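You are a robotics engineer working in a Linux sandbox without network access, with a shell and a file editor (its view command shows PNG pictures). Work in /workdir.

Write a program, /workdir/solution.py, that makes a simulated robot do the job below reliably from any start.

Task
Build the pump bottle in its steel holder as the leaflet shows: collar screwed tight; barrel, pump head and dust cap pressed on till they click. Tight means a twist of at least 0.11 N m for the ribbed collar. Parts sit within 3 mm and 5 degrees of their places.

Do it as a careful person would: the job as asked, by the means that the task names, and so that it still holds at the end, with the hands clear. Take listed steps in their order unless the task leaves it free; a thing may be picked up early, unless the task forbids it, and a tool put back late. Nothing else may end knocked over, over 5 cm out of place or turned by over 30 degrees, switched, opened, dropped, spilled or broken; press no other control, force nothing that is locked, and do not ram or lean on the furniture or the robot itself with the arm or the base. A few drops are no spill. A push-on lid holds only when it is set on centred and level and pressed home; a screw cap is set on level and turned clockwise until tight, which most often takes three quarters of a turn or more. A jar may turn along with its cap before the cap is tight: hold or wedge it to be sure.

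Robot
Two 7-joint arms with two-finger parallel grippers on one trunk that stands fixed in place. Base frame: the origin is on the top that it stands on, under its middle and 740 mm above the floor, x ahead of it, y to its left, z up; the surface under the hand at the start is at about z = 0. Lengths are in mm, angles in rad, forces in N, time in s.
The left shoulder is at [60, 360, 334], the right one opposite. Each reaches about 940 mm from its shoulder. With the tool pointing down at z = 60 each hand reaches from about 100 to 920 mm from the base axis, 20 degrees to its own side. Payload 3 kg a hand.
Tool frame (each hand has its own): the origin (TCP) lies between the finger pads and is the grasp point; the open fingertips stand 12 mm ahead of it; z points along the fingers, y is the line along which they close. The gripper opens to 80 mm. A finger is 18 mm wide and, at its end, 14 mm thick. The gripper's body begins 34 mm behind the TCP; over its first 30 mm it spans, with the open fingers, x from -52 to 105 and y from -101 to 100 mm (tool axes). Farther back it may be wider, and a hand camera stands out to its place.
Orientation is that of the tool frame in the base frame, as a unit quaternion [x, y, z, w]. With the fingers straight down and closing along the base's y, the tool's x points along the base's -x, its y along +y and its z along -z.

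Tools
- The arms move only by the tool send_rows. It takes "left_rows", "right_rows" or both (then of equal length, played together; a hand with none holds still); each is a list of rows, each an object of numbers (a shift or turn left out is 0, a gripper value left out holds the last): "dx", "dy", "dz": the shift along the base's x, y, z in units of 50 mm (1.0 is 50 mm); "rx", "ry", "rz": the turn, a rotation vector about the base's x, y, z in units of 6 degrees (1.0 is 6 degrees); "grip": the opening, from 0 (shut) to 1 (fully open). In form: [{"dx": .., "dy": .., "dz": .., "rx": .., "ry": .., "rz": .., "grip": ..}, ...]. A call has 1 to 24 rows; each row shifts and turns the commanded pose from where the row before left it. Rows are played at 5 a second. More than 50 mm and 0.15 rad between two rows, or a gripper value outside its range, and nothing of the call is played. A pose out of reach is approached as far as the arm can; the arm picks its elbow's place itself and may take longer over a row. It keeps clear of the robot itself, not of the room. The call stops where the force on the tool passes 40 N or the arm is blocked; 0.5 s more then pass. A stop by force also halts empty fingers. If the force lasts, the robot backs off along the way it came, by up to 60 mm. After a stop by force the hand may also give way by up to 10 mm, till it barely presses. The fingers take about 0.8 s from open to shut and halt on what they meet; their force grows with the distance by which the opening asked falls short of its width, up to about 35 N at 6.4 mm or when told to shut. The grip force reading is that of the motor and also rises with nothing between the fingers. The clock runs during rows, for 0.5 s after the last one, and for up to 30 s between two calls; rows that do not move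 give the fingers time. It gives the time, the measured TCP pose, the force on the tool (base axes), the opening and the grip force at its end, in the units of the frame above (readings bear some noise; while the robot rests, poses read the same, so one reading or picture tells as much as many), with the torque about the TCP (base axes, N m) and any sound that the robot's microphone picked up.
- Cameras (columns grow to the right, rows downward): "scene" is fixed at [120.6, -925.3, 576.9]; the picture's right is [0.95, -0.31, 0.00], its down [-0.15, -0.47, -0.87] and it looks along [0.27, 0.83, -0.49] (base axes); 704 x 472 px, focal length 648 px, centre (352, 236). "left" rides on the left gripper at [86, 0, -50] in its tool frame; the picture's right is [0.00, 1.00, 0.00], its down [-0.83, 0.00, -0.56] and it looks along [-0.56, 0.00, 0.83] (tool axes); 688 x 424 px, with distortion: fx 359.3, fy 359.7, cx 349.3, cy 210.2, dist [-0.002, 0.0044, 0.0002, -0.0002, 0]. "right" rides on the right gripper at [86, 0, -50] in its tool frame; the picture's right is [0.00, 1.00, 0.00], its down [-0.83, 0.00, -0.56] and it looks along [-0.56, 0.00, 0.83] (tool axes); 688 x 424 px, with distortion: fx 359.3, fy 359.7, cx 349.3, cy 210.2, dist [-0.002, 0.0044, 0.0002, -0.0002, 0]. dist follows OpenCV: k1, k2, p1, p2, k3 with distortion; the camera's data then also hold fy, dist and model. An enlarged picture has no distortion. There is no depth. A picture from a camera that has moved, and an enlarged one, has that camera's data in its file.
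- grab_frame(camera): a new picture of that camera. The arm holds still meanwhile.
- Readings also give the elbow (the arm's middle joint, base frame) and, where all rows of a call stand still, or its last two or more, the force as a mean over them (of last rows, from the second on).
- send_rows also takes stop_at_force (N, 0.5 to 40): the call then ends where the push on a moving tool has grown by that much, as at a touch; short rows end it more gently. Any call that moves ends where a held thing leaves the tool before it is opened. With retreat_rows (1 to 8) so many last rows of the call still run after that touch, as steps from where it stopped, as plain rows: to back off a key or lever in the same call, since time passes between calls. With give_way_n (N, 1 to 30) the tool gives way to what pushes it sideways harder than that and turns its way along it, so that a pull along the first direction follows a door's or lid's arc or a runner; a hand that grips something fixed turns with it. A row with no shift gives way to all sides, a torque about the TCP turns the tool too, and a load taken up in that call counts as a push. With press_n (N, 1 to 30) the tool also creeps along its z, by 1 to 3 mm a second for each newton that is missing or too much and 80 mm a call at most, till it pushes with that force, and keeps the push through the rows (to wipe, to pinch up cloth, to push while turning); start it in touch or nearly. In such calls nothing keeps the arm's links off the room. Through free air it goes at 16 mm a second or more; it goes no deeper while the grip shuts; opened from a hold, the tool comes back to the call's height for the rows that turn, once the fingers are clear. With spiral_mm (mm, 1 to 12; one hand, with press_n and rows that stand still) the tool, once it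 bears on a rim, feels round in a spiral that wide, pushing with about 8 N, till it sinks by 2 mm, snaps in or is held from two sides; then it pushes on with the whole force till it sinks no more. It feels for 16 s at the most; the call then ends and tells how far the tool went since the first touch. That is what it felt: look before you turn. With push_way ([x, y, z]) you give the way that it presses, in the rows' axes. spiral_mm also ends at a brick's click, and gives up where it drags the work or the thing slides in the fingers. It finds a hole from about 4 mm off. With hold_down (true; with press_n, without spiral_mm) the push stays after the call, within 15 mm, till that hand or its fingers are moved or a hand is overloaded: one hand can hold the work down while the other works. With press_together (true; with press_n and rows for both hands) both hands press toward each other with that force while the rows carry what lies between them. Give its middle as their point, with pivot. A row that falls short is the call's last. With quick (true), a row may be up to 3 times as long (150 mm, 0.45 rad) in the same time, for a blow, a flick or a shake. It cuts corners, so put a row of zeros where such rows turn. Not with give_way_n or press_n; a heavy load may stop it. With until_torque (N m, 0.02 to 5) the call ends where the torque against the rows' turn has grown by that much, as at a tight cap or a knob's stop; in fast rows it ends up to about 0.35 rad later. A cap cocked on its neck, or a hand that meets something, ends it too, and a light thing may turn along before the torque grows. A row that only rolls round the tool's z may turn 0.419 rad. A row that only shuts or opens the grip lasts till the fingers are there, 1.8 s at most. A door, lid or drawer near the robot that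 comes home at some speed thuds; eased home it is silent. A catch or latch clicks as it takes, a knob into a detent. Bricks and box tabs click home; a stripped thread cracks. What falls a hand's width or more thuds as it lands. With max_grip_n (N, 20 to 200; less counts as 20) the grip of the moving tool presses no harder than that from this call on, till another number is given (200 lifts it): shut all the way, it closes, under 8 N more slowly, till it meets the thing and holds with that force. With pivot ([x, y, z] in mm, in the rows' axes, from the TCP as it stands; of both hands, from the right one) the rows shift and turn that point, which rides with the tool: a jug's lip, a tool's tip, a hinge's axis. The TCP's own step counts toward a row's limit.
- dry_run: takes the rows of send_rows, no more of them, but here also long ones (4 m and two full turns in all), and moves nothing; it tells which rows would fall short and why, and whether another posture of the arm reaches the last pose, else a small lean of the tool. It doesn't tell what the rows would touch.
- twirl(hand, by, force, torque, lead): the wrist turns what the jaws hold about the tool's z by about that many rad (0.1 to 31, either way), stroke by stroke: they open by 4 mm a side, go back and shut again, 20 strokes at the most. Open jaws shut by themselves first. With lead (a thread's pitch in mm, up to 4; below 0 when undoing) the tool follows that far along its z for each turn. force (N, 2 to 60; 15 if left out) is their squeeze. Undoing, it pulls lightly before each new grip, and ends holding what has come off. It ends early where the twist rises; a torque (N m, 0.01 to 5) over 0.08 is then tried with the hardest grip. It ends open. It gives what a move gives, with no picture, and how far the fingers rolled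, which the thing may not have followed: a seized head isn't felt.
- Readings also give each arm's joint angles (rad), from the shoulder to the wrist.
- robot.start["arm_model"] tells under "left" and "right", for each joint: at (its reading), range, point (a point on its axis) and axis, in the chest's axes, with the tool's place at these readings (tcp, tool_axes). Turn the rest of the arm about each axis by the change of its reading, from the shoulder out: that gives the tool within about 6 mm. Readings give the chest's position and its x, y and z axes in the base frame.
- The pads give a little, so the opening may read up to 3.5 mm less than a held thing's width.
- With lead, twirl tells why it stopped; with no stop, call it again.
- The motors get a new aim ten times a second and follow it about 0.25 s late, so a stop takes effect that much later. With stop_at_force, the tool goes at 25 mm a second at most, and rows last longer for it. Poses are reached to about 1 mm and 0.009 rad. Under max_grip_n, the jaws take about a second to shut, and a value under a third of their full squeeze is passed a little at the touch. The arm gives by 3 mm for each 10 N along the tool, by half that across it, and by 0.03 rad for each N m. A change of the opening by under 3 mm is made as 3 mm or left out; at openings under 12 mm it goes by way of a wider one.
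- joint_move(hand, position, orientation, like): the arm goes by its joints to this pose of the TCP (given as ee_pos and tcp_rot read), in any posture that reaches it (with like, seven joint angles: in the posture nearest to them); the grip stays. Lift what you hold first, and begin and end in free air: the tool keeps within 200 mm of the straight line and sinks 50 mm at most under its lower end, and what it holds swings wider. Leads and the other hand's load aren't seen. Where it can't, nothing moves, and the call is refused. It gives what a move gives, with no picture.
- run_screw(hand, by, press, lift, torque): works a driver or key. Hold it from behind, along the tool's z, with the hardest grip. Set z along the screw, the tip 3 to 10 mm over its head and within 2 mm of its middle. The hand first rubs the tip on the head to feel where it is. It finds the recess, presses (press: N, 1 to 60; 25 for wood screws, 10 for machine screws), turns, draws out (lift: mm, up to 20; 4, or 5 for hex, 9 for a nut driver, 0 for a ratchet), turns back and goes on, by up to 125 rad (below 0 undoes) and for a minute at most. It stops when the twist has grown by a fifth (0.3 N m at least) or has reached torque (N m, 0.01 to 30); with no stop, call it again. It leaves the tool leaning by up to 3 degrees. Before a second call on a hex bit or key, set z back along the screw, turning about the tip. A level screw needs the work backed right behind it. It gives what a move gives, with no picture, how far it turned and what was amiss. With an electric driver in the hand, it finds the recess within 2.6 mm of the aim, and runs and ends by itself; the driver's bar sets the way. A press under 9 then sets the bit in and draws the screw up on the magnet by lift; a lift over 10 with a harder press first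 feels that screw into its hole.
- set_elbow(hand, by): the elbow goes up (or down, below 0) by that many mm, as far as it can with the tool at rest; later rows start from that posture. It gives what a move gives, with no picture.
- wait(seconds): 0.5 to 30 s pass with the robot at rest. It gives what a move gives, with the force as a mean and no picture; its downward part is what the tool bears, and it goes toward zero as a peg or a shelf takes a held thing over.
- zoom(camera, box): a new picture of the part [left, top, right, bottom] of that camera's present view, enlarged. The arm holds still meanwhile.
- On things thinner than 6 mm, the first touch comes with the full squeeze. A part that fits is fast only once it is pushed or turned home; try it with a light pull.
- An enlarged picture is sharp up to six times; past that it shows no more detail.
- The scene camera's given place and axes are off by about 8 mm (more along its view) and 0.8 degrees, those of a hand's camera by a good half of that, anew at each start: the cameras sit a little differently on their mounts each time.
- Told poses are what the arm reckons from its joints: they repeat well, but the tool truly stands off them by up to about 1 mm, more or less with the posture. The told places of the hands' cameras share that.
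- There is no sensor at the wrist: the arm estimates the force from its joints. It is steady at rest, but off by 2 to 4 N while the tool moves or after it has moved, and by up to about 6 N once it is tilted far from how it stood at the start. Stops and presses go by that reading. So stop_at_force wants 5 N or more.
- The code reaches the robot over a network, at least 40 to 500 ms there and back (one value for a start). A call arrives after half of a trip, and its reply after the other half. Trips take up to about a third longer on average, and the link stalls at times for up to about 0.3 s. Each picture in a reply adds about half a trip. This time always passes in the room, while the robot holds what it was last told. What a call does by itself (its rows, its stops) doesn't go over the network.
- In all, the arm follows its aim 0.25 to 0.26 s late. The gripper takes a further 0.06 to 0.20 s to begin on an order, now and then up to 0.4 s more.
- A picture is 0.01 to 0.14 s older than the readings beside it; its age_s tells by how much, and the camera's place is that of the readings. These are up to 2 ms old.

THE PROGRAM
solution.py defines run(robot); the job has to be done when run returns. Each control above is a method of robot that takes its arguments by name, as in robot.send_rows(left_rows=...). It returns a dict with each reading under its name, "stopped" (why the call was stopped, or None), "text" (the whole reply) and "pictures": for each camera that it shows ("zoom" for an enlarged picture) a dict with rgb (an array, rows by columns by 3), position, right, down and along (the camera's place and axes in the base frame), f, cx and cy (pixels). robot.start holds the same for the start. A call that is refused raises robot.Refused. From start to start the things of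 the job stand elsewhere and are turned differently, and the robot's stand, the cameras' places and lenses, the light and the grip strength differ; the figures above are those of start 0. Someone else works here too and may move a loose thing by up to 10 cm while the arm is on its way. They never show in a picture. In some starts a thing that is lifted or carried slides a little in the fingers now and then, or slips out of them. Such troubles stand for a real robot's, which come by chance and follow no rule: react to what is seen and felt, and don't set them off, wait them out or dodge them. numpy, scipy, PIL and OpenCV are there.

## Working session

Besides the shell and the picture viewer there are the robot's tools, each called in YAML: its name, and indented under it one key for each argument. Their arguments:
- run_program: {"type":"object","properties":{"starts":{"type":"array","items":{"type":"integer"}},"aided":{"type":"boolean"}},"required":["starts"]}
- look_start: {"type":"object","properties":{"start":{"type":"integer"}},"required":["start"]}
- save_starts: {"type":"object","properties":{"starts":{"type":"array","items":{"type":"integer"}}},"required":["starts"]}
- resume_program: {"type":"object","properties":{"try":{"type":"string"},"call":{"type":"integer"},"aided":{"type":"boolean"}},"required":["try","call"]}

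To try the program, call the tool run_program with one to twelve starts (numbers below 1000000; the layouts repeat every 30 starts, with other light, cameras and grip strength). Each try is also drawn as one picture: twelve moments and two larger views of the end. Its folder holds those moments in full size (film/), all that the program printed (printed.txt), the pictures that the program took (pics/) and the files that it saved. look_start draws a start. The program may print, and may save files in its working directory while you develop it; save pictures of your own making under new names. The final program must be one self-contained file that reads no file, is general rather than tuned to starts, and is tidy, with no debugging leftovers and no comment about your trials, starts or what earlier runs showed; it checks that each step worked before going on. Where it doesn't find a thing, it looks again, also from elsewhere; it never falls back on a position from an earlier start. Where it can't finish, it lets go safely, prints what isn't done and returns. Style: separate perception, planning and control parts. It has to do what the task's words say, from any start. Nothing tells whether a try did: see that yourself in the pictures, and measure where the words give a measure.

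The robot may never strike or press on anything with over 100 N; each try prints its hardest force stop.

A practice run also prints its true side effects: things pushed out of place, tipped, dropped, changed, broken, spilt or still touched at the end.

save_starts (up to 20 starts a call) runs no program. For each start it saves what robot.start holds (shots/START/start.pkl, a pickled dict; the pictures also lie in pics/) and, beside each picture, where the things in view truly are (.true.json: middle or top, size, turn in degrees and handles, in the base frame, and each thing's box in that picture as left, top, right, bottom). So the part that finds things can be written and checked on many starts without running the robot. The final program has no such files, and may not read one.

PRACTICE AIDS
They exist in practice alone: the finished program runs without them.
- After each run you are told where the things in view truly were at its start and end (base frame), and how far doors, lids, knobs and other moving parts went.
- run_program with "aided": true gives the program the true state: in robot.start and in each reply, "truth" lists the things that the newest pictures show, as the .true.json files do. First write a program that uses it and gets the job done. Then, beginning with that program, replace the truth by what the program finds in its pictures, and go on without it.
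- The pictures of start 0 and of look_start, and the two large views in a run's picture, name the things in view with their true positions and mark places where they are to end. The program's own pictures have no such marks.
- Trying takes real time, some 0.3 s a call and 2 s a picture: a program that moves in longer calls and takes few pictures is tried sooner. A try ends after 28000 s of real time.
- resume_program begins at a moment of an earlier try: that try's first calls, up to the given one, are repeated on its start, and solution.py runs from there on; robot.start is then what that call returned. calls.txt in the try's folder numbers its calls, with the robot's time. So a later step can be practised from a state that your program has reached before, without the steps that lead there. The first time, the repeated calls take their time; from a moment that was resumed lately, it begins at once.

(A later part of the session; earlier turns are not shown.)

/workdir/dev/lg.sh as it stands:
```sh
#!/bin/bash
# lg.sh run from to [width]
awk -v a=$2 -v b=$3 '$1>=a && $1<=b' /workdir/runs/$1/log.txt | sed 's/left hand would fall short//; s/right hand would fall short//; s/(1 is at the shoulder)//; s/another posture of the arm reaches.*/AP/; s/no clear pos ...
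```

View /tmp/m.png

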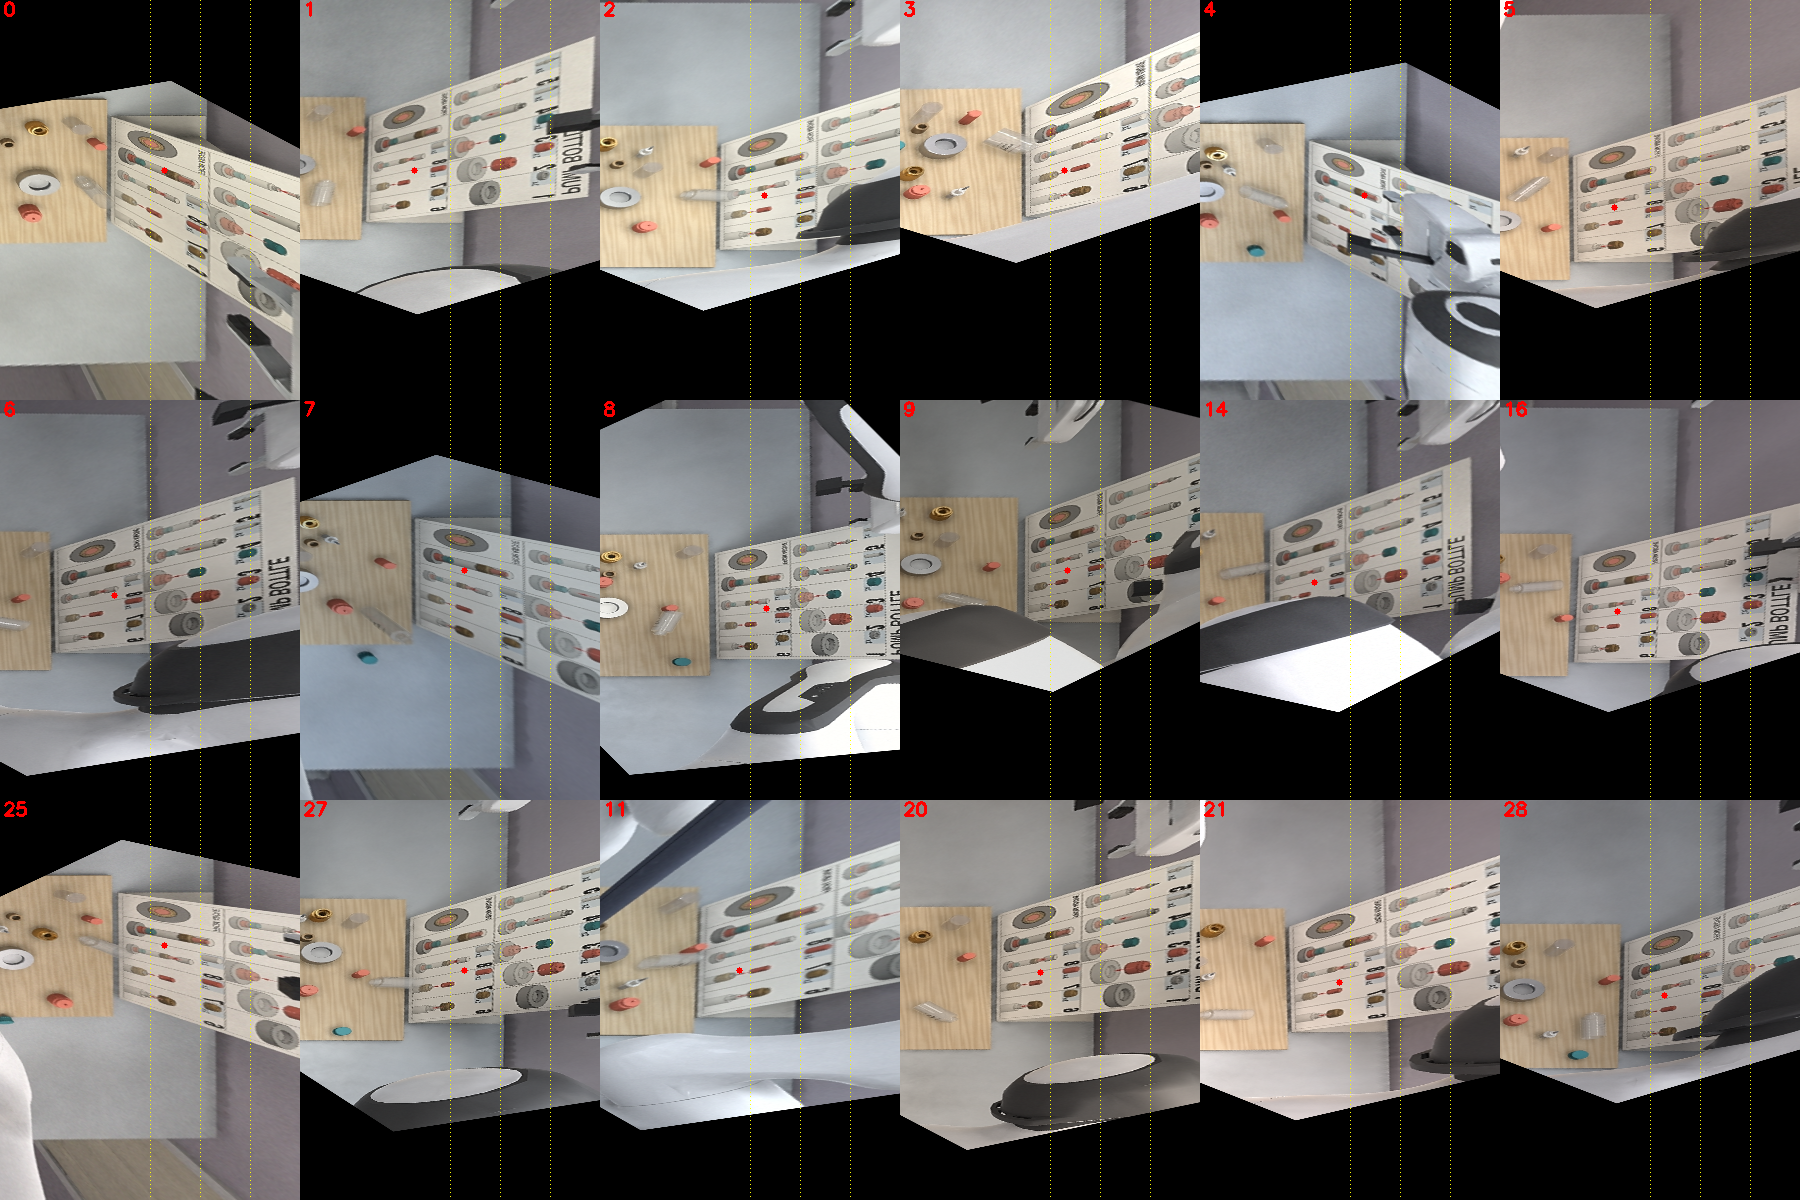

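```bash
cd /workdir && cat src/10_perception.py
```

```text
# ======================================================================================
# Perception
# ======================================================================================

EDGE_BINS = 8
EDGE_UNIT = 120


@dataclass
class Mount:
    """What is learnt about a hand camera: its error on the mount and its colour cast."""
    shift: np.ndarray = field(default_factory=lambda: np.zeros(3))
    turn: np.ndarray = field(default_factory=lambda: np.zeros(3))
    grey: np.ndarray = field(default_factory=lambda: np.zeros(2))

    def correct(self, centre, axes):
        """The true centre and axes (rows: right, down, along) for the told ones."""
        return centre + self.shift @ axes, Rotation.from_rotvec(self.turn).as_matrix() @ axes


class View:
    """One picture with its camera. `hidden` lists convex bodies that stand in the way."""

    def __init__(self, picture, mount, hidden=(), board=None):
        self.rgb, self.mount, self.hidden = np.asarray(picture["rgb"]), mount, hidden
        self.f, self.middle = picture["f"], np.array([picture["cx"], picture["cy"]])
        if picture.get("dist") is not None:
            cx, cy = self.middle
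            lens = np.array([[self.f, 0, cx], [0, picture.get("fy", self.f), cy], [0, 0, 1]])
            plain = np.array([[self.f, 0, cx], [0, self.f, cy], [0, 0, 1]])
            maps = cv2.initUndistortRectifyMap(lens, np.asarray(picture["dist"], float), None,
                                               plain, self.rgb.shape[1::-1], cv2.CV_32FC1)
            self.rgb = cv2.remap(self.rgb, *maps, cv2.INTER_CUBIC, borderMode=cv2.BORDER_REPLICATE)
        u, _, v = np.linalg.svd([picture["right"], picture["down"], picture["along"]])
        self.told = np.asarray(picture["position"], float), u @ v
        self.board, self._edge_maps = board, {}

    @property
    def camera(self):
        return self.mount.correct(*self.told)

    def project(self, points):
        centre, axes = self.camera
        local = (points - centre) @ axes.T
        return self.f * local[..., :2] / np.maximum(local[..., 2:], 1.0) + self.middle

    def index(self, u, v):
        """Flat pixel numbers; what lies outside falls on the rim, which is never usable."""
        rows, columns = self.rgb.shape[:2]
        return (np.clip(v + 0.5, 0, rows - 1).astype(np.int32) * columns
                + np.clip(u + 0.5, 0, columns - 1).astype(np.int32))

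    def sample(self, image, points):
        """The image's values where the points show, and whether they can be seen at all."""
        pixels = self.project(points)
        at = self.index(pixels[..., 0], pixels[..., 1])
        return image.reshape((-1,) + image.shape[2:])[at], self.usable.ravel()[at]

    def behind(self, points):
        """Where the lines of sight through the points meet the level of the board."""
        centre = self.camera[0]
        return centre + (points - centre) * (centre[2] - BOARD_TOP) / np.maximum(centre[2] - points[..., 2:], 1)

    def scale(self, point):
        """Pixels per mm at a point."""
        centre, axes = self.camera
        return self.f / max((point - centre) @ axes[2], 1.0)

    @cached_property
    def usable(self):
        mask = np.zeros(self.rgb.shape[:2], np.uint8)
        mask[3:-3, 3:-3] = 1
        for corners in self.hidden:
            pixels = np.clip(self.project(corners), -2e4, 2e4).astype(np.int32)
            cv2.fillConvexPoly(mask, cv2.convexHull(pixels), 0)
        return mask.astype(bool)

    @cached_property
    def raw_tint(self):
        log = np.log(cv2.GaussianBlur(self.rgb.astype(np.float32), (0, 0), 1.2) + 2)
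        return log[..., ::2] - log[..., 1:2]

    @property
    def tint(self):
        return self.raw_tint - self.mount.grey.astype(np.float32)

    @cached_property
    def edges(self):
        """Thin edges: strength (0 to 1) and direction. Colours are weighed so that what is
        common in the picture, grain and noise, counts least."""
        log = cv2.GaussianBlur(np.log(self.rgb.astype(np.float32) + 8), (0, 0), 1.0)
        gx, gy = (cv2.Sobel(log, cv2.CV_32F, *d).reshape(-1, 3) for d in ((1, 0), (0, 1)))
        common = np.vstack([gx[::7], gy[::7]])
        common = common[np.abs(common).sum(1) > 1e-5]
        kept = common
        for _ in range(4):
            values, vectors = np.linalg.eigh(kept.T @ kept / len(kept) + 1e-6 * np.eye(3))
            whiten = (vectors / np.sqrt(values)).astype(np.float32)
            kept = common[((common @ whiten) ** 2).sum(1) < 9]
        gx, gy = gx @ whiten, gy @ whiten
        xx, yy, xy = ((a * b).sum(1).reshape(self.rgb.shape[:2])
                      for a, b in ((gx, gx), (gy, gy), (gx, gy)))
        across = 0.5 * np.arctan2(2 * xy, xx - yy)
        size = np.sqrt((xx + yy + np.hypot(xx - yy, 2 * xy)) / 2)
        dx, dy = (np.clip(40 * size * f(across), -3e4, 3e4).astype(np.int16)
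                  for f in (np.cos, np.sin))
        thin = cv2.Canny(dx, dy, 100, 140, L2gradient=True) > 0
        return thin * self.usable * size ** 2 / (size ** 2 + 20), across + np.pi / 2

    def edge_map(self, blur):
        """For each direction, how near each pixel is to an edge, less the clutter around."""
        blur = 2 ** (max(round(2 * np.log2(blur)), 0) / 2)
        if blur not in self._edge_maps:
            strength, direction = self.edges
            maps = []
            for k in range(EDGE_BINS):
                agree = np.cos(direction - k * np.pi / EDGE_BINS) ** 16
                near = cv2.GaussianBlur((strength * agree).astype(np.float32), (0, 0), blur)
                near = np.tanh(near * blur * 3.0)
                near -= 0.6 * cv2.blur(near, (int(10 * blur) | 1,) * 2)
                maps.append(np.round(near * EDGE_UNIT).astype(np.int8))
            self._edge_maps[blur] = np.stack(maps, -1).ravel()
        return self._edge_maps[blur]


class Outline:
    """Points on the rims and flanks of a part, and from which elevations each one shows."""
    ELEVATIONS = np.radians(np.arange(-90, 91, 5))

    def __init__(self, kind, per_rim, step):
        corners = np.array(kind.profile, float)
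        rims, rows = [], []
        for r, h in sorted(kind.profile, reverse=True):
            if r > 1.5 * step and all(np.hypot(r - a, h - b) > 0.4 * step for a, b in rims):
                rims.append((r, h))
                n = max(8, int(per_rim * r / kind.radius))
                rows += [(r, h, a, 2 * np.pi * r / n, 0) for a in np.arange(n) * 2 * np.pi / n]
        for (r, low), (r2, high) in zip(corners, np.roll(corners, -1, 0)):
            if r > 0 and abs(r2 - r) < 0.1 and high - low > 2:
                n = int(np.ceil((high - low) / step / 2))
                rows += [(r, low + (k + 0.5) / n * (high - low), side * np.pi / 2,
                          (high - low) / n, 1) for k in range(n) for side in (-1, 1)]
        r, h, angle, length, flank = np.array(rows).T
        cos, sin, rim = np.cos(angle), np.sin(angle), 1 - flank
        # Weights of: base, axis, toward the camera, sideways and two terms for its nearness.
        self.points = np.array([r ** 0, h, r * cos, r * sin, flank * r ** 2,
                                -flank * sin * r ** 3 / 2], np.float32)
        self.tangents = (np.array([flank, -sin * rim, cos * rim]) * length).astype(np.float32)
        self.shows = np.ones((len(self.ELEVATIONS), len(r)), np.float32)
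        solid = np.zeros((400, 400), np.uint8)
        cv2.fillPoly(solid, [np.round(corners * 4).astype(np.int32)], 1)
        solid = cv2.erode(solid, np.ones((3, 3)), borderValue=1)
        solid[0] = 0
        way = np.arange(1.0, 100, 0.7)[:, None]
        for k, e in enumerate(self.ELEVATIONS):
            column = np.clip(4 * np.hypot(r * cos + way * np.cos(e), r * sin), 0, 399).astype(int)
            row = np.clip(4 * (h + way * np.sin(e)), 0, 399).astype(int)
            self.shows[k, solid[row, column].any(0)] = 0.4 if kind.clear else 0.0
        self.centre_height = kind.height / 2

    def trace(self, view, bases, axes):
        """For each pose and point: pixel, direction of the outline, and visible length."""
        centre, turn = view.camera
        base, axis = (bases - centre) @ turn.T, axes @ turn.T
        sight = -(base + self.centre_height * axis)
        along = (sight * axis).sum(1, keepdims=True)
        off = np.linalg.norm(sight - along * axis, axis=1, keepdims=True)
        toward = (sight - along * axis) / np.maximum(off, 1e-6)
        side, reach = np.cross(axis, toward), np.maximum(off, 45.0)
        frame = np.stack([base, axis, toward, side, toward / reach, side / reach ** 2], -1)
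        frame = frame.astype(np.float32).transpose(1, 0, 2)
        (x, y, z), (tx, ty, tz) = frame @ self.points, frame[..., 1:4] @ self.tangents
        z = np.maximum(z, 1)
        x, y = x / z, y / z
        du, dv = tx - x * tz, ty - y * tz
        shows = self.shows[np.round((np.degrees(np.arctan2(along, off)) + 90) / 5).astype(int)[:, 0]]
        return (view.f * x + view.middle[0], view.f * y + view.middle[1], np.arctan2(dv, du),
                shows * np.hypot(du, dv))


class Finder:
    """Finds the pose at which one kind of part agrees best with a set of views."""

    def __init__(self, kind):
        self.kind = kind
        self.rough, self.fine = Outline(kind, 16, 4.0), Outline(kind, 56, 1.2)

    def colour_match(self, tint):
        """1 where a tint may be this part's, 0 where it is the wood's or another part's."""
        own, wood = np.array(self.kind.tint), np.array(WOOD)
        way = own - wood
        share = (tint - wood) @ way / (way @ way)
        astray = np.abs((tint - wood) @ np.array([way[1], -way[0]])) / np.linalg.norm(way)
        full = 0.4 if self.kind.clear else 0.6
        return (np.clip(2 * share / full - 1, 0, 1)
                * np.clip(2 - astray / (0.04 + 0.15 * np.linalg.norm(way) * np.abs(share)), 0, 1))

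    def edge_score(self, views, bases, axes, blur):
        """The share of the visible outline that lies within about `blur` mm of an edge."""
        outline = self.rough if blur > 1.4 else self.fine
        hit, length, whole = np.zeros((3, len(bases)))
        for view in views:
            u, v, direction, weight = outline.trace(view, bases, axes)
            at = view.index(u, v)
            bins = np.round(direction * (EDGE_BINS / np.pi)).astype(np.int32) % EDGE_BINS
            near = view.edge_map(blur * view.scale(bases.mean(0)))[at * EDGE_BINS + bins]
            whole += weight.sum(1) / len(views)
            weight = weight * view.usable.ravel()[at]
            hit += (near * weight).sum(1) / EDGE_UNIT
            length += weight.sum(1)
        return hit / np.maximum(length, whole * min(1.5, 0.4 * len(views)))

    def colour_score(self, views, bases, axes):
        heights = np.linspace(0.12, 0.8, 6)[:, None] * self.kind.height
        points = bases[:, None] + heights * axes[:, None]
        if self.kind is HOLDER:
            points = bases[:, None] + [31 * heading(angle) + HOLDER.height * UP for angle in range(0, 360, 45)]
        match, count = np.zeros((2, len(bases)))
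        for view in views:
            tint, seen = view.sample(view.raw_tint, points)
            worth = seen
            if self.kind.tint == GREY and view.board is not None:
                worth = seen * np.where(view.board.outside(view.behind(points)) < -3, 1.0, 0.2)
            match += (self.colour_match(tint - view.mount.grey) * worth).sum(1)
            count += seen.sum(1)
        return match / np.maximum(count, 3)

    def score(self, views, bases, axes, blur):
        return (self.edge_score(views, bases, axes, blur)
                * (0.3 + 0.7 * self.colour_score(views, bases, axes)))

    def refine(self, views, start, shifts, turns=(), finest=0.25, score=None):
        """Climbs from `start`. `shifts` (mm) and `turns` (changes of the axis) are the
        freedoms, each as long as its expected error."""
        score = score or self.edge_score
        half = self.kind.height / 2
        moves = np.array([np.r_[s, 0, 0, 0] for s in shifts] + [np.r_[0, 0, 0, t] for t in turns])
        sizes = np.linalg.norm(moves * np.repeat([1, max(half, self.kind.radius)], 3), axis=1)
        moves, spread = moves / sizes[:, None], sizes
        pose, random = np.r_[start.middle, start.axis], np.random.default_rng(0)
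        count = 60 * len(moves)
        while True:
            blur = max(0.45 * spread.max(), finest)
            trial = pose + (random.normal(size=(count, len(moves))) * spread) @ moves
            trial[0] = pose
            trial[:, 3:] = unit(trial[:, 3:])
            values = score(views, trial[:, :3] - half * trial[:, 3:], trial[:, 3:], blur)
            best = np.argsort(-values)[:len(moves) + 1]
            close = best[np.abs(trial[best, :3] - trial[best[0], :3]).max(1) < 1.5 * blur]
            pose = trial[close].mean(0)
            pose[3:] = unit(pose[3:])
            if spread.max() < 0.6 * finest:
                return Thing(self.kind, pose[:3] - half * pose[3:], pose[3:], float(values[best[0]]))
            spread = np.minimum(spread, 0.72 * spread.max())

    def slide(self, views, start, error):
        """Refines the place of a part whose height and axis are known."""
        return self.refine(views, start, (error * X, error * Y))

    def tumble(self, views, start, error, lean, **options):
        """Refines all of the pose."""
        first = square_to(start.axis)
        return self.refine(views, start, error * np.eye(3),
                           (lean * first, lean * np.cross(start.axis, first)), **options)

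    def search(self, views, spots, axes, levels):
        """The likeliest poses with the part resting on any of the spots along any of the axes.
        `levels` gives the lowest and the highest ground under a part at each place."""
        kind, found = self.kind, []

        def resting(views, bases, axes, blur):
            low, high = levels(bases + kind.height / 2 * axes, kind.radius)
            lowest = bases[:, 2] - kind.depth(axes)
            astray = np.maximum(np.maximum(low - lowest, lowest - high) - 1.5, 0)
            return self.score(views, bases, axes, blur) * np.exp(-(astray / 4) ** 2)

        for axis in axes:
            bases = spots + kind.depth(axis) * UP - kind.height / 2 * axis * (1, 1, 0)
            values = self.score(views, bases, np.tile(axis, (len(bases), 1)), 2.2)
            for _ in range(3):
                k = values.argmax()
                found.append(Thing(kind, bases[k], axis, values[k]))
                values[np.linalg.norm(bases - bases[k], axis=1) < 25] = -1
        distinct = []
        for thing in sorted(found, key=lambda thing: -thing.score):
            if thing.score > 0 and all(np.linalg.norm(thing.middle - other.middle) > 15
                                       or thing.axis @ other.axis < 0.7 for other in distinct):
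                distinct.append(thing)
        return [self.tumble(views, thing, 3.0, 0.2, finest=0.9, score=resting)
                for thing in distinct[:3 if len(axes) == 1 else 6]]


def match_features(views):
    """Pairs of views, with the rays (in camera axes) of the features that both show."""
    sift, features = cv2.SIFT_create(contrastThreshold=0.02, enable_precise_upscale=True), []
    for view in views:
        points, codes = sift.detectAndCompute(cv2.cvtColor(view.rgb, cv2.COLOR_RGB2GRAY),
                                              view.usable.astype(np.uint8))
        pixels = np.array([p.pt for p in points]).reshape(-1, 2)
        features.append((np.c_[(pixels - view.middle) / view.f, np.ones(len(pixels))], codes))
    pairs = []
    for i, j in combinations(range(len(views)), 2):
        if min(len(features[i][0]), len(features[j][0])) < 2:
            continue
        good = [(a.queryIdx, a.trainIdx)
                for a, b in cv2.BFMatcher().knnMatch(features[i][1], features[j][1], k=2)
                if a.distance < 0.75 * b.distance]
        if len(good) > 4:
            first, second = np.array(good).T
            pairs.append((views[i], views[j], features[i][0][first], features[j][0][second]))
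    return pairs


def triangulate(view_a, view_b, rays_a, rays_b):
    """Where matched rays come nearest to each other, and by how much they miss (mm)."""
    (centre_a, axes_a), (centre_b, axes_b) = view_a.camera, view_b.camera
    a, b, between = unit(rays_a @ axes_a), unit(rays_b @ axes_b), centre_b - centre_a
    normal = np.cross(a, b)
    area = np.maximum(np.linalg.norm(normal, axis=1), 1e-6)
    depth = (np.cross(between, b) * normal).sum(1) / area ** 2
    return centre_a + a * depth[:, None], normal @ between / area


def calibrate(mount, views):
    """Learns the camera's error on its mount by making matched rays meet, and returns the
    points where they do."""
    def sound(pairs, limit):
        kept = []
        for a, b, rays_a, rays_b in pairs:
            points, miss = triangulate(a, b, rays_a, rays_b)
            good = ((np.abs(miss) < limit) & (points[:, 2] > -30) & (points[:, 2] < 290)
                    & (np.abs(points[:, :2] - (450, -150)) < (400, 600)).all(1))
            if good.sum() > 4:
                kept.append((a, b, rays_a[good], rays_b[good]))
        return kept

    def misses(x):
        mount.shift, mount.turn = x[:3], x[3:] / 400
        return np.concatenate([triangulate(*pair)[1] for pair in pairs] + [x / 10])

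    pairs, x = match_features(views), np.r_[mount.shift, 400 * mount.turn]
    for limit in (18.0, 2.5):
        pairs = sound(pairs, limit)
        x = least_squares(misses, x, loss="cauchy", f_scale=limit / 6).x
        misses(x)
    return np.vstack([np.zeros((0, 3))] + [triangulate(*pair)[0] for pair in sound(pairs, 1.5)])


def calibrate_on(mount, views, finder, thing):
    """Learns the camera's error on its mount from an upright part on the board, which all the
    views must show at one place. Returns that part."""
    def misses(x):
        mount.shift, mount.turn = x[:3], x[3:6] / 400
        result = [(x[:6] - first) / 3]
        for view, sighting, weights in sightings:
            centre, axes = view.camera
            result.append(weights @ (axes @ (np.r_[x[6:], BOARD_TOP] - centre) - sighting))
        return np.concatenate(result)

    first = np.r_[mount.shift, 400 * mount.turn]
    for error in (5.0, 1.5):
        sightings = []
        for view in views:
            centre, axes = view.camera
            ray, scale = unit(thing.base - centre), view.scale(thing.base)
            frame = np.array([square_to(ray), np.cross(ray, square_to(ray)), ray])
            seen = finder.refine([view], thing, error * frame * [[1], [1], [1.5]], finest=0.2)
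            distance = np.linalg.norm(seen.base - centre)
            noise = 0.1 + distance / 1000 + np.array([0.15, 0.15, distance / 120]) / scale
            if seen.score > 0.15 and view.sample(view.rgb, thing.skin())[1].mean() > 0.8:
                sightings.append((view, axes @ (seen.base - centre), frame @ axes.T / noise[:, None]))
        x = least_squares(misses, np.r_[mount.shift, 400 * mount.turn, thing.base[:2]], loss="soft_l1").x
        misses(x)
        thing = Thing(thing.kind, np.r_[x[6:], BOARD_TOP])
    return finder.slide(views[-3:], thing, 0.5)


@dataclass
class Board:
    """The wooden board; `length` is the direction of its long side."""
    middle: np.ndarray
    length: np.ndarray
    half: np.ndarray

    def outside(self, points):
        """Level distance beyond the board's edge (below 0 on the board)."""
        offset = (points - self.middle)[..., :2]
        local = np.abs(np.stack([offset @ self.length[:2], offset @ np.cross(UP, self.length)[:2]], -1))
        return (local - self.half).max(-1)

    def levels(self, points, reach, holder=None):
        """The lowest and the highest ground within `reach` of each point."""
        beyond = self.outside(points)
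        low, high = (np.where(beyond < limit, BOARD_TOP, 0.0) for limit in (-reach, reach))
        if holder is not None:
            near = np.linalg.norm((points - holder.base)[..., :2], axis=-1) < HOLDER.radius + reach
            high = np.where(near, holder.base[2] + HOLDER.height, high)
        return low, high


@dataclass
class Leaflet:
    """The leaning leaflet: the middle of its lower edge, the normal of its face, its size."""
    foot: np.ndarray
    normal: np.ndarray
    half_width: float
    height: float = 270.0

    def distance(self, points):
        offset = points - self.foot
        aside = np.abs(offset @ unit(np.cross(UP, self.normal))) - self.half_width
        return np.maximum(np.maximum(offset @ self.normal, aside), points[..., 2] - self.height)


def table_grid(step):
    """Points that cover the part of the table within the arms' reach, at the board's height."""
    x, y = np.meshgrid(np.arange(70, 760, step), np.arange(-760, 440, step), indexing="ij")
    return np.stack([x, y, np.full(x.shape, BOARD_TOP)], -1)


def learn_grey(view):
    """The colour cast of a camera, from a view that mostly shows the grey table."""
    tint, seen = view.sample(view.raw_tint, table_grid(6.0))
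    tint = tint[seen]
    grey = np.median(tint, 0)
    for reach in (0.15, 0.08, 0.05, 0.03):
        cool = tint[np.linalg.norm(tint - grey, axis=1) < reach]
        grey = np.median(cool, 0) if len(cool) else grey
    return grey


def learn_grey_from_wood(views):
    """The colour cast of a camera, from views that mostly show the board."""
    grid = table_grid(4.0)
    grid = grid[views[0].board.outside(grid) < -5]
    samples = [view.sample(view.raw_tint, grid) for view in views]
    return np.median(np.vstack([tint[seen] for tint, seen in samples]), 0) - WOOD


def find_board(views, step=2.0):
    grid = table_grid(step)
    votes, count = np.zeros((2,) + grid.shape[:2])
    for view in views:
        tint, seen = view.sample(view.tint, grid)
        votes += seen & (np.linalg.norm(tint - WOOD, axis=-1) < 0.09)
        count += seen
    wood = cv2.morphologyEx((votes > 0.6 * count).astype(np.uint8), cv2.MORPH_OPEN, np.ones((7, 7)))
    found, labels, stats, _ = cv2.connectedComponentsWithStats(wood)
    if found < 2 or stats[1:, cv2.CC_STAT_AREA].max() * step ** 2 < 200 ** 2:
        return None
    points = grid[labels == 1 + stats[1:, cv2.CC_STAT_AREA].argmax()][:, :2]
    middle, size, angle = cv2.minAreaRect(points.astype(np.float32))
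    length = heading(angle if size[0] > size[1] else angle + 90)
    return Board(np.r_[middle, BOARD_TOP], length * np.sign(length[1] + 1e-9),
                 np.array([max(size), min(size)]) / 2 + step / 2)


def find_leaflet(points, board):
    """Fits a leaning plane to the raised feature points beside the board."""
    points = points[(points[:, 2] > 15) & (board.outside(points) > 0)]
    if len(points) < 30:
        return None
    a, b, c = points[np.random.default_rng(0).integers(len(points), size=(3, 300))]
    normals = unit(np.cross(b - a, c - a))
    on = np.abs(points @ normals.T - (a * normals).sum(1)) < 3
    leaning = (np.abs(normals[:, 2]) > 0.2) & (np.abs(normals[:, 2]) < 0.85)
    face = points[on[:, (on.sum(0) * leaning).argmax()]]
    if len(face) < 25 or not leaning.any():
        return None
    middle = face.mean(0)
    normal = np.linalg.svd(face - middle, full_matrices=False)[2][2]
    normal = normal * np.sign(normal[2])
    across = unit(np.cross(UP, normal))
    slope = np.cross(normal, across)
    low, high = np.percentile((face - middle) @ across, (0.3, 99.7))
    foot = middle + across * (low + high) / 2 - slope * middle[2] / slope[2]
    return Leaflet(foot, normal, (high - low) / 2 + 55)


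def possible_spots(views, board, leaflet, holder=None):
    """Spots where a part may be: all of the board, and the table where it does not look bare."""
    grid = table_grid(4.0).reshape(-1, 3)
    grid[:, 2] = board.levels(grid, 0.0, holder)[1]
    if leaflet is not None:
        grid = grid[leaflet.distance(grid + 12 * UP) > 0]
    probes = grid + 8 * UP
    odd, count = np.zeros((2, len(grid)))
    for view in views:
        tint, seen = view.sample(view.tint, probes)
        busy, _ = view.sample(cv2.blur(view.edges[0].astype(np.float32), (25, 25)), probes)
        odd += seen & ((np.linalg.norm(tint, axis=1) > 0.045) | (busy > 0.02))
        count += seen
    return grid[((odd > 0.6 * count) | (board.outside(grid) < 0)) & (count >= min(2, len(views)))]


def overlap(a, b):
    """Whether two poses claim the same room."""
    return any(one.distance(other.at(np.linspace(0.15, 0.85, 8)[:, None] * other.kind.height)).min()
               < 0.3 * other.kind.footing for one, other in ((a, b), (b, a)))


def find_candidates(finder, views, spots, levels, known, least_colour):
    """The poses that a part may have on the spots, clear of the known parts, the likeliest first."""
    kind, found = finder.kind, []
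    for thing in known:
        spots = spots[thing.distance(spots + 8 * UP) > 0]
    postures = [([UP], kind.height), ([-UP], kind.height),
                ([heading(angle) for angle in range(0, 360, 20)], kind.girth)]
    for axes, height in postures if kind in STEPS else postures[:1]:
        colour = finder.colour_score(views, spots, np.tile(height / kind.height * UP, (len(spots), 1)))
        likely = np.argsort(-colour)[:min((colour > least_colour).sum(), 1500)]
        if len(likely):
            found += finder.search(views, spots[likely], axes, levels)
    found = [thing for thing in found
             if thing.score > 0.06 and not any(overlap(thing, other) for other in known)]
    return sorted(found, key=lambda thing: -thing.score * (1.25 if thing.lean < 10 else 1.0))
```

```bash
cd /workdir && sed -n 94,122p runs/032_start25/out.txt | cut -c1-200; dev/lg.sh 032_start25 610 640 170
```

```text
-- cap call 603 clock 872.7 real 1097
   #45 609 examine cap [ 418.9  -525.46    9.  ] d [1.57 0.68 0.76] l0.0 s0.33 x0.65 err [-0.1   0.54  0.  ]
   #46 618 examine cap [ 417.93 -524.82    9.  ] d [-0.97  0.64  0.  ] l0.0 s0.37 x0.92 err [-1.07  1.18  0.  ]
   #47 623 still cap [ 417.47 -524.04    9.  ] d [-0.46  0.78  0.  ] l0.0 s0.35 x0.00 err [-1.53  1.96  0.  ]
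Setback: the cap has left the fingers.
   survey [-1.06  0.5   2.61] [ 0.3  -0.03  0.14] [ 0.08 -0.05] hol [ 309 -283   18] l0 s0.43 foo [ 309 -283   34] l0 s0.45 pis [ 308 -283   50] l0 s0.47 bar [ 309 -283   82] l0 s0.30 pum [ 309 -284  
   #48 665 examine head [ 309.24 -284.9   136.59] d [ 0.2  -1.03 -1.75] l0.0 s0.45 x1.00 err [1.24 0.1  0.59]
-- cap call 665 clock 969.7 real 1171
   #49 671 examine cap [ 412.32 -513.51    9.  ] d [0.25 1.29 0.51] l0.0 s0.32 x0.67 err [ 0.32 -0.51  0.  ]
   #50 680 examine cap [ 411.96 -512.62    9.  ] d [-0.36  0.89  0.  ] l0.0 s0.25 x0.92 err [-0.04  0.38  0.  ]
   #51 684 still cap [ 411.62 -511.48    9.  ] d [-0.34  1.14  0.  ] l0.0 s0.30 x0.00 err [-0.38  1.52  0.  ]
   !! 693 ['heard:thud']
Setback: the cap has left the fingers.
   survey [-1.06  0.5   2.61] [ 0.3  -0.03  0.14] [ 0.08 -0.05] hol [ 309 -283   18] l0 s0.43 foo [ 309 -283   34] l0 s0.45 pis [ 308 -283   50] l0 s0.47 bar [ 309 -283   82] l0 s0.30 pum [ 309 -284  
   #52 727 examine head [ 309.4  -285.13  136.35] d [ 0.36 -1.26 -1.98] l0.0 s0.46 x1.00 err [ 1.4  -0.13  0.35]
-- cap call 727 clock 1056.4 real 1243
   #53 735 examine cap [ 421.97 -347.07    9.  ] d [1.45 1.41 0.2 ] l0.0 s0.30 x0.80 err [-0.03 -0.07  0.  ]
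   #54 739 still cap [ 421.95 -347.44    9.  ] d [-0.02 -0.38  0.  ] l0.0 s0.34 x0.00 err [-0.05 -0.44  0.  ]
Setback: the cap has left the fingers.
   survey [-1.06  0.5   2.61] [ 0.3  -0.03  0.14] [ 0.08 -0.05] hol [ 309 -283   18] l0 s0.43 foo [ 309 -283   34] l0 s0.45 pis [ 308 -283   50] l0 s0.47 bar [ 309 -283   82] l0 s0.30 pum [ 309 -284  
   #55 777 examine head [ 309.14 -284.83  136.41] d [ 0.1  -0.96 -1.93] l0.0 s0.48 x1.00 err [1.14 0.17 0.41]
-- cap call 777 clock 1129.6 real 1302
   #56 783 examine cap [ 421.   -348.44    9.  ] d [0.22 0.8  0.23] l0.0 s0.27 x0.81 err [-1.    0.56  0.  ]
   #57 787 still cap [ 420.94 -348.58    9.  ] d [-0.07 -0.14  0.  ] l0.0 s0.34 x0.00 err [-1.06  0.42  0.  ]
Setback: the cap has left the fingers.
   survey [-1.06  0.5   2.61] [ 0.3  -0.03  0.14] [ 0.08 -0.05] hol [ 309 -283   18] l0 s0.43 foo [ 309 -283   34] l0 s0.45 pis [ 308 -283   50] l0 s0.47 bar [ 309 -283   82] l0 s0.30 pum [ 309 -284  
   #58 831 examine head [ 309.46 -284.63  136.85] d [ 0.42 -0.76 -1.48] l0.0 s0.49 x1.00 err [1.46 0.37 0.85]
-- cap call 831 clock 1207.3 real 1363
   #59 840 examine cap [ 425.16 -345.06    9.  ] d [0.56 0.93 0.32] l0.0 s0.31 x0.71 err [-0.84 -0.06  0.  ]
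610   dry_run left 4 [ 299.5 -385.5 242.2] -49.5 -14.8 -0.0 [0.0, 2.2, 1.4] 0.0
611   sr left 4 [ 299.4 -385.4 339.6] -49.8 -14.7 -0.1 [-0.2, 1.6, 0.3] 0.0
612   joint_move left 0 [429.2 360.4 420.2] 9.8 -0.2 -0.2 [1.3, 0.6, 1.3] 0.0
613   dry_run right 15 [-237.8 -785.9 419.8] -125.0 0.3 0.3 [0.6, -0.4, 0.4] 35.7
614   sr right 21 [ 429.6 -519.5 122. ] -155.0 -0.2 -0.0 [0.6, -1.0, -0.1] 35.7
615   zoom right 0 [ 429.6 -519.5 122. ] -155.0 -0.2 -0.0 [0.6, -1.0, -0.1] 35.7
616   dry_run right 8 [ 429.6 -519.5 122. ] -155.0 -0.2 -0.0 [0.6, -1.0, -0.1] 35.7
617   sr right 13 [ 414.6 -515.4 121.8] -64.8 0.1 0.4 [1.9, -0.3, 1.4] 35.7
618   zoom right 0 [ 414.6 -515.4 121.8] -64.8 0.1 0.4 [1.9, -0.3, 1.4] 35.7
619   sr right 1 [ 414.6 -515.4 121.7] -65.0 0.1 0.4 [2.0, -0.3, 1.3] 53.7
620   dry_run right 21 [ 414.6 -515.4 121.7] -65.0 0.1 0.4 [2.0, -0.3, 1.3] 53.7
621   sr right 24 [ 416.4 -522.1 92.3] 116.2 0.2 -0.1 [1.5, -1.4, 1.0] 53.7
622   sr right 10 [ 417.5 -525.1 78.6] -164.8 0.1 -0.2 [0.7, -0.4, 1.3] 53.7
623   zoom right 0 [ 417.5 -525.1 78.6] -164.8 0.1 -0.2 [0.7, -0.4, 1.3] 53.7
624   sr right 1 [ 418.2 -524.2 76.6] -165.1 0.3 -0.2 [1.2, -1.6, -0.1] 53.7
625   sr right 2 [ 417.7 -525.4 72. ] -164.9 0.3 -0.2 [1.9, -0.3, 2.6] 53.7
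626   sr right 2 [ 418.5 -524.5 67.9] -164.9 0.3 -0.2 [0.8, -0.3, 1.4] 53.7
627   sr right 10 {'F': 8.0} [ 418.1 -524.6 29.6] -164.9 0.3 -0.2 [2.1, 0.0, 1.7] 53.7
628   sr right 1 [ 418.1 -524.8 29.6] -164.9 0.3 -0.2 [1.9, -0.2, 1.6] 39.8
629   sr right 2 [ 418. -524.6 59.7] -164.9 0.3 -0.2 [0.5, -1.1, 0.4] 39.8
630   dry_run right 9 [ 418. -524.6 59.7] -164.9 0.3 -0.2 [0.5, -1.1, 0.4] 39.8
631   sr right 2 [ 417.7 -525.3 99.5] -165.1 -0.0 -0.6 [1.6, -0.1, -0.5] 17.3 stopped in row 2 (right hand): the held thing left the tool;
632   sr left 1 [429.7 359.8 420.1] 9.8 -0.1 -0.1 [0.9, 0.9, 1.2] 11.9
633   sr right 1 [ 417.8 -525.2 99.4] -165.1 -0.0 -0.6 [1.7, -0.5, -0.6] 11.9
634   sr right 6 [ 417.5 -525.7 209.2] -165.1 0.1 -0.6 [2.0, 0.0, -0.5] 11.9
635   dry_run right 5 [ 417.5 -525.7 209.2] -165.1 0.1 -0.6 [2.0, 0.0, -0.5] 11.9
636   sr right 5 [ 417.2 -524.7 340.3] -164.9 0.2 -0.6 [1.3, -0.9, 0.1] 11.9
637   joint_move right 0 [ 401.5 -752.6 419.4] -49.2 0.1 -0.0 [0.8, -0.7, -0.5] 11.9
638   joint_move right 0 [-238.1 -785.8 419.5] -125.0 0.2 0.1 [0.3, -1.0, 0.5] 11.9
639   sr left 1 [429.7 359.8 420. ] 9.8 -0.1 -0.1 [0.7, 1.1, 0.9] 79.9
640   joint_move left 0 [ 330.1 -170.3 480.1] -0.1 25.1 -0.2 [-0.8, 2.0, 0.8] 79.9
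```

```bash
cd /workdir && sed -n 1,32p runs/032_start14/out.txt | cut -c1-260; sed -n 54,70p runs/032_start14/out.txt | cut -c1-260
```

```text
   survey [-3.  -2.6 -4.1] [ 0.13 -0.32 -0.04] [0.   0.01] hol [187 -78  18] l0 s0.45 foo [341  33  25] l0 s0.40 pis [174  71  17] l3 s0.44 col [ 270 -275   21] l2 s0.20 hea [318 -87  23] l0 s0.48 rin [ 218 -283   16] l2 s0.25 pum [ 301 -341   32] l1 s0.37 bar
-- foot call 51 clock 53.5 real 93
   #0 57 examine foot [341.17  33.22   9.  ] d [ 0.83  0.02 -1.05] l0.0 s0.36 x0.99 err [ 0.17 -0.78 -0.35]
   #1 62 still foot [341.21  33.14   9.  ] d [ 0.04 -0.08  0.  ] l0.0 s0.45 x0.00 err [ 0.21 -0.86 -0.35]
   #2 72 still holder [187.24 -78.2    9.  ] d [ 0.17 -0.03  0.  ] l0.0 s0.43 x0.00 err [ 0.24 -0.2   0.  ]
   #3 73 load foot [187.5  -79.67  80.14] d [ 0.18 -0.29 -0.16] l0.7 s0.45 x0.42 err [-0.38 -0.54 -0.21]
    84 gap 6.101744259832902 [-0.04 -0.14  6.1 ]
    86 gap after spiral 0.2017157326246739 [ 0.25 -3.12  0.2 ]
   #4 95 examine foot [187.74 -81.46  19.15] d [ 0.68 -3.29  0.15] l0.0 s0.43 x1.00 err [-0.26 -0.46 -0.2 ]
Setback: the foot is not seen in its place.
   survey [-3.  -2.6 -4.1] [ 0.13 -0.32 -0.04] [0.   0.01] hol [188 -82  18] l0 s0.45 foo [188 -82  34] l0 s0.00 pis [174  71  16] l3 s0.44 col [ 270 -275   22] l3 s0.18 hea [319 -87  23] l1 s0.47 rin [ 218 -282   17] l2 s0.22 pum [ 301 -341   33] l2 s0.38 bar
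   #5 139 examine foot [187.77 -81.28  19.42] d [-0.36  0.75  0.42] l0.0 s0.44 x1.00 err [-0.23 -0.28  0.07]
-- foot call 139 clock 160.5 real 224
   #6 145 examine foot [187.76 -81.49  18.81] d [-0.37  0.54 -0.19] l0.0 s0.45 x1.00 err [-0.24 -0.49 -0.54]
The foot is in place.
-- piston call 145 clock 166.3 real 229
   #7 152 examine piston [175.22  70.77   9.  ] d [ 1.09 -0.57  0.33] l0.0 s0.44 x1.00 err [ 1.22 -0.23  0.5 ]
   #8 175 still piston [174.35  70.76   9.  ] d [-0.86 -0.01  0.  ] l0.0 s0.47 x0.00 err [ 0.35 -0.24  0.5 ]
   #9 186 still foot [187.32 -81.38  18.81] d [-0.44  0.11  0.  ] l0.0 s0.48 x0.00 err [-0.68 -0.38 -0.54]
   #10 187 load piston [189.63 -80.08  99.16] d [ 1.58  1.62 -1.84] l1.2 s0.45 x0.42 err [ 1.53  1.8  -1.34]
    198 gap 0.3999791305842777 [0.09 0.19 0.4 ]
   #11 206 examine piston [187.81 -81.7   42.96] d [ 0.05 -0.21 -0.04] l0.0 s0.49 x1.00 err [-0.19 -0.7   0.46]
The piston is in place.
-- barrel call 206 clock 230.6 real 289
   #12 212 examine barrel [ 331.6  -190.5    28.76] d [-0.65 -2.41 -0.29] l90.1 s0.20 x1.00 err [-0.47 -0.83 -0.3 ]
   #13 217 still barrel [ 331.87 -190.72   28.76] d [ 0.26 -0.23  0.  ] l90.1 s0.29 x0.00 err [-0.2  -1.06 -0.3 ]
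   #14 240 examine barrel [320.39  19.83   9.  ] d [-0.25 -0.4   0.  ] l0.0 s0.26 x0.37 err [ 0.39 -0.17  0.  ]
   #15 244 still barrel [320.62  19.99   9.  ] d [0.23 0.17 0.  ] l0.0 s0.32 x0.00 err [ 0.62 -0.01  0.  ]
Setback: there is no way to the bottle.
   survey [-3.  -2.6 -4.1] [ 0.13 -0.32 -0.04] [0.   0.01] hol [188 -82  18] l0 s0.45 foo [188 -81  33] l0 s0.45 pis [188 -82  50] l0 s0.49 col [ 270 -275   22] l3 s0.18 hea [319 -87  24] l0 s0.47 rin [ 218 -282   17] l3 s0.24 pum [ 301 -340   33] l1 s0.37 bar
   #16 323 examine piston [187.17 -82.12  43.15] d [-0.59 -0.63  0.15] l0.0 s0.47 x1.00 err [ 0.17 -0.12  0.65]
-- barrel call 323 clock 337.6 real 402
-- collar call 442 clock 479.0 real 562
   #29 448 examine collar [ 270.33 -275.12    9.  ] d [ 0.8  -0.7  -0.61] l0.0 s0.34 x0.70 err [ 0.33 -0.12 -0.05]
   #30 453 still collar [ 270.07 -275.17    9.  ] d [-0.27 -0.05  0.  ] l0.0 s0.42 x0.00 err [ 0.07 -0.17 -0.05]
   #31 463 still pump [188.24 -83.99 106.46] d [-0.72 -0.13  0.  ] l0.0 s0.39 x0.00 err [-0.76 -0.99 -0.44]
   #32 464 load collar [188.89 -84.06 205.65] d [ 0.34 -0.14  1.65] l0.4 s0.49 x0.47 err [-0.04 -0.01  0.6 ]
    470 gap 0.2008283772713071 [-0.2  -0.26  0.2 ]
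    486 stroke 270.0 [188.  -84.9 135.3] [ 0.8  3.1 16. ]
    497 stroke 270.0 [189.9 -84.2 133.1] [-2.1  0.7 14.7]
    507 stroke 20.0 [189.8 -84.4 133.1] [-0.3  0.6 16.7]
Setback: the left hand finds no way.
   survey [-3.  -2.6 -4.1] [ 0.13 -0.32 -0.04] [0.   0.01] hol [188 -82  18] l0 s0.45 foo [188 -81  33] l0 s0.45 pis [187 -82  51] l0 s0.47 bar [189 -84  82] l0 s0.23 pum [189 -84 130] l0 s0.39 col [189 -84 131] l0 s0.00 hea [319 -87  23] l0 s0.47 rin [ 218 -2
   #33 612 examine collar [189.04 -83.72 115.53] d [ 0.08  0.14 -0.97] l0.0 s0.42 x0.58 err [ 0.04 -0.72  0.48]
-- collar call 612 clock 633.0 real 804
    626 stroke 84.09802733943422 [189.  -84.1 133.6] [-0.3  0.8 12.3]
   #34 635 examine collar [188.5  -84.41 115.63] d [-0.46 -0.56 -0.87] l0.0 s0.42 x0.23 err [-0.5  -0.41  0.58]
    655 twist [0.07 0.18] [0.8 3.7 3.5] [ 1.1 -2.9  4.3]
    656 twist [0.11 0.21] [-0.2  1.8  3.2] [ 1.6 -2.3  4.5]
```

```bash
cd /workdir && dev/lg.sh 032_start25 688 694 200; echo; dev/lg.sh 032_start25 743 750 200; echo; dev/lg.sh 032_start25 791 798 200; echo;  dev/lg.sh 032_start25 848 862 200; grep -c "left the" runs/03[12]*/out.txt; grep -h "left the" runs/03[12]*/out.txt | sort | uniq -c; cat runs/032_start25/printed.txt | cut -c1-300
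```

```text
688   sr right 10 {'F': 8.0} [ 411.3 -512.1 30.6] 115.1 -10.1 0.0 [1.5, -0.7, 2.4] 54.4
689   sr right 1 [ 412.1 -512.2 30.8] 115.1 -10.1 0.0 [1.4, 0.4, 1.8] 39.8
690   sr right 2 [ 411.3 -512.4 60.3] 115.1 -10.1 0.0 [1.9, 0.6, -1.0] 39.8
691   dry_run right 11 [ 411.3 -512.4 60.3] 115.1 -10.1 0.0 [1.9, 0.6, -1.0] 39.8
692   sr right 4 [ 411.6 -511.7 161.3] 115.2 -10.1 -0.0 [0.9, 0.2, -0.2] 39.8
693   sr right 12 [ 423.5 -303.1 159.1] 115.1 -9.9 0.0 [-0.1, -0.5, 0.1] 0.0 stopped in row 9 (right hand): the held thing left the tool; ['heard:thud']
694   sr right 1 [ 423.4 -302.7 159. ] 115.1 -9.9 0.0 [0.1, -1.7, -0.1] 11.9

743   sr left 10 {'F': 8.0} [ 421.2 -347.1 29.5] 119.9 9.8 -0.1 [-0.8, 1.6, 1.4] 54.1
744   sr left 1 [ 421.2 -347.3 29.6] 119.8 10.0 0.3 [-0.8, 2.0, 1.1] 39.4
745   sr left 2 [ 421.7 -347.4 59.6] 120.0 10.0 0.3 [-1.3, 1.2, 0.5] 28.6 stopped in row 2 (left hand): the held thing left the tool;
746   sr right 1 [-237.8 -786.2 420.1] -125.2 0.1 0.1 [2.2, -1.0, 1.4] 24.1
747   sr left 1 [ 421.7 -347.3 59.5] 120.0 10.0 0.3 [-1.3, 1.3, 0.6] 11.9
748   sr left 6 [ 421.3 -347.2 169.8] 120.0 10.0 0.3 [-0.7, 0.6, 0.2] 11.9
749   sr left 1 [ 421.2 -347.4 169.6] 120.0 10.0 0.3 [-0.7, 0.7, 0.4] 79.9
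750   dry_run left 5 [ 421.2 -347.4 169.6] 120.0 10.0 0.3 [-0.7, 0.7, 0.4] 79.9

791   sr left 2 [ 420.5 -349.3 64.1] 120.0 9.8 0.0 [0.1, 2.4, 1.2] 53.7
792   sr left 1 [ 421.1 -347.9 76.3] 119.9 9.9 0.1 [0.1, 0.6, 1.6] 53.7
793   sr left 2 [ 420.7 -348.8 72.6] 120.0 9.8 0.0 [-0.4, 0.7, 2.8] 53.7
794   sr left 2 [ 421.5 -347.9 67.8] 120.0 9.8 0.0 [-0.4, 0.5, 2.6] 53.7
795   sr left 10 {'F': 8.0} [ 421.4 -348.1 29. ] 119.9 9.9 0.1 [0.2, 0.6, 0.9] 53.7
796   sr left 1 [ 421.6 -348. 29. ] 120.0 9.8 0.0 [0.2, 0.6, 1.0] 39.4
797   sr left 2 [ 421. -348. 58.9] 119.9 9.7 0.1 [0.4, 0.8, -0.1] 39.4
798   dry_run left 8 [ 421. -348. 58.9] 119.9 9.7 0.1 [0.4, 0.8, -0.1] 39.4

848   sr left 10 {'F': 8.0} [ 424.3 -345.1 30.1] 140.4 19.8 -0.0 [-0.8, 1.1, 2.3] 54.1
849   sr left 1 [ 424.3 -345. 30.2] 140.4 19.8 -0.0 [-0.8, 1.0, 2.2] 39.4
850   sr left 2 [ 424.5 -345.3 59.5] 140.4 19.8 -0.0 [-0.2, 2.1, 0.7] 39.4
851   dry_run left 8 [ 424.5 -345.3 59.5] 140.4 19.8 -0.0 [-0.2, 2.1, 0.7] 39.4
852   sr left 4 [ 424.7 -345. 160.2] 140.4 19.8 -0.0 [-0.2, 1.6, 0.4] 39.4
853   sr left 6 [ 429.8 -199.6 159.1] 140.5 20.0 0.2 [-0.8, 0.5, 2.8] 39.4
854   sr left 5 [ 428.9 -199.8 80.3] 140.3 20.1 0.1 [-1.4, 1.6, 1.2] 39.4
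855   sr left 9 {'F': 9.0} [ 429.6 -200. 38.9] 140.3 20.1 0.1 [-1.3, 1.0, 1.5] 39.4
856   sr left 7 {'F': 7.0} [ 430.5 -200.2 30.4] 140.3 20.1 0.1 [-0.9, 1.7, 1.6] 39.4 stopped in row 7 (left hand): touch
857   sr left 3 {'F': 7.0} [ 430.2 -200.1 30.4] 140.3 20.1 0.1 [-0.9, 1.4, 2.4] 39.4 stopped in row 3 (left hand): touch
858   sr left 1 [ 430.2 -200. 30.3] 140.3 20.1 0.1 [-0.8, 1.3, 1.7] 51.3
859   sr left 3 [ 429.6 -199.7 79.1] 140.3 20.1 0.1 [-0.3, 1.1, 2.0] 51.3
860   dry_run left 4 [ 429.6 -199.7 79.1] 140.3 20.1 0.1 [-0.3, 1.1, 2.0] 51.3
861   sr left 1 [ 430.4 -199.5 99.5] 140.3 20.1 0.1 [-1.1, 0.6, 1.6] 51.3
862   sr left 4 [ 439. -208.6 122.1] 140.1 -0.4 -0.1 [-1.0, 1.9, 1.5] 51.3
runs/031_start12/out.txt:0
runs/031_start16/out.txt:0
runs/031_start18/out.txt:1
runs/031_start2/out.txt:0
runs/031_start5/out.txt:1
runs/031_start7/out.txt:0
runs/031_start82/out.txt:2
runs/031_start9/out.txt:0
runs/032_start12/out.txt:0
runs/032_start13/out.txt:1
runs/032_start14/out.txt:0
runs/032_start16/out.txt:0
runs/032_start25/out.txt:4
runs/032_start27/out.txt:0
runs/032_start7/out.txt:0
runs/032_start9/out.txt:0
      1 Setback: the barrel has left the fingers.
      4 Setback: the cap has left the fingers.
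      1 Setback: the collar has left the fingers.
      1 Setback: the foot has left the fingers.
      1 Setback: the piston has left the fingers.
      1 Setback: the pump has left the fingers.
Setback: the cap has left the fingers.
Setback: the cap has left the fingers.
Setback: the cap has left the fingers.
Setback: the cap has left the fingers.
The bottle is built.
end call 912 clock 1326.9 real 1498 think 212 rss 359
```

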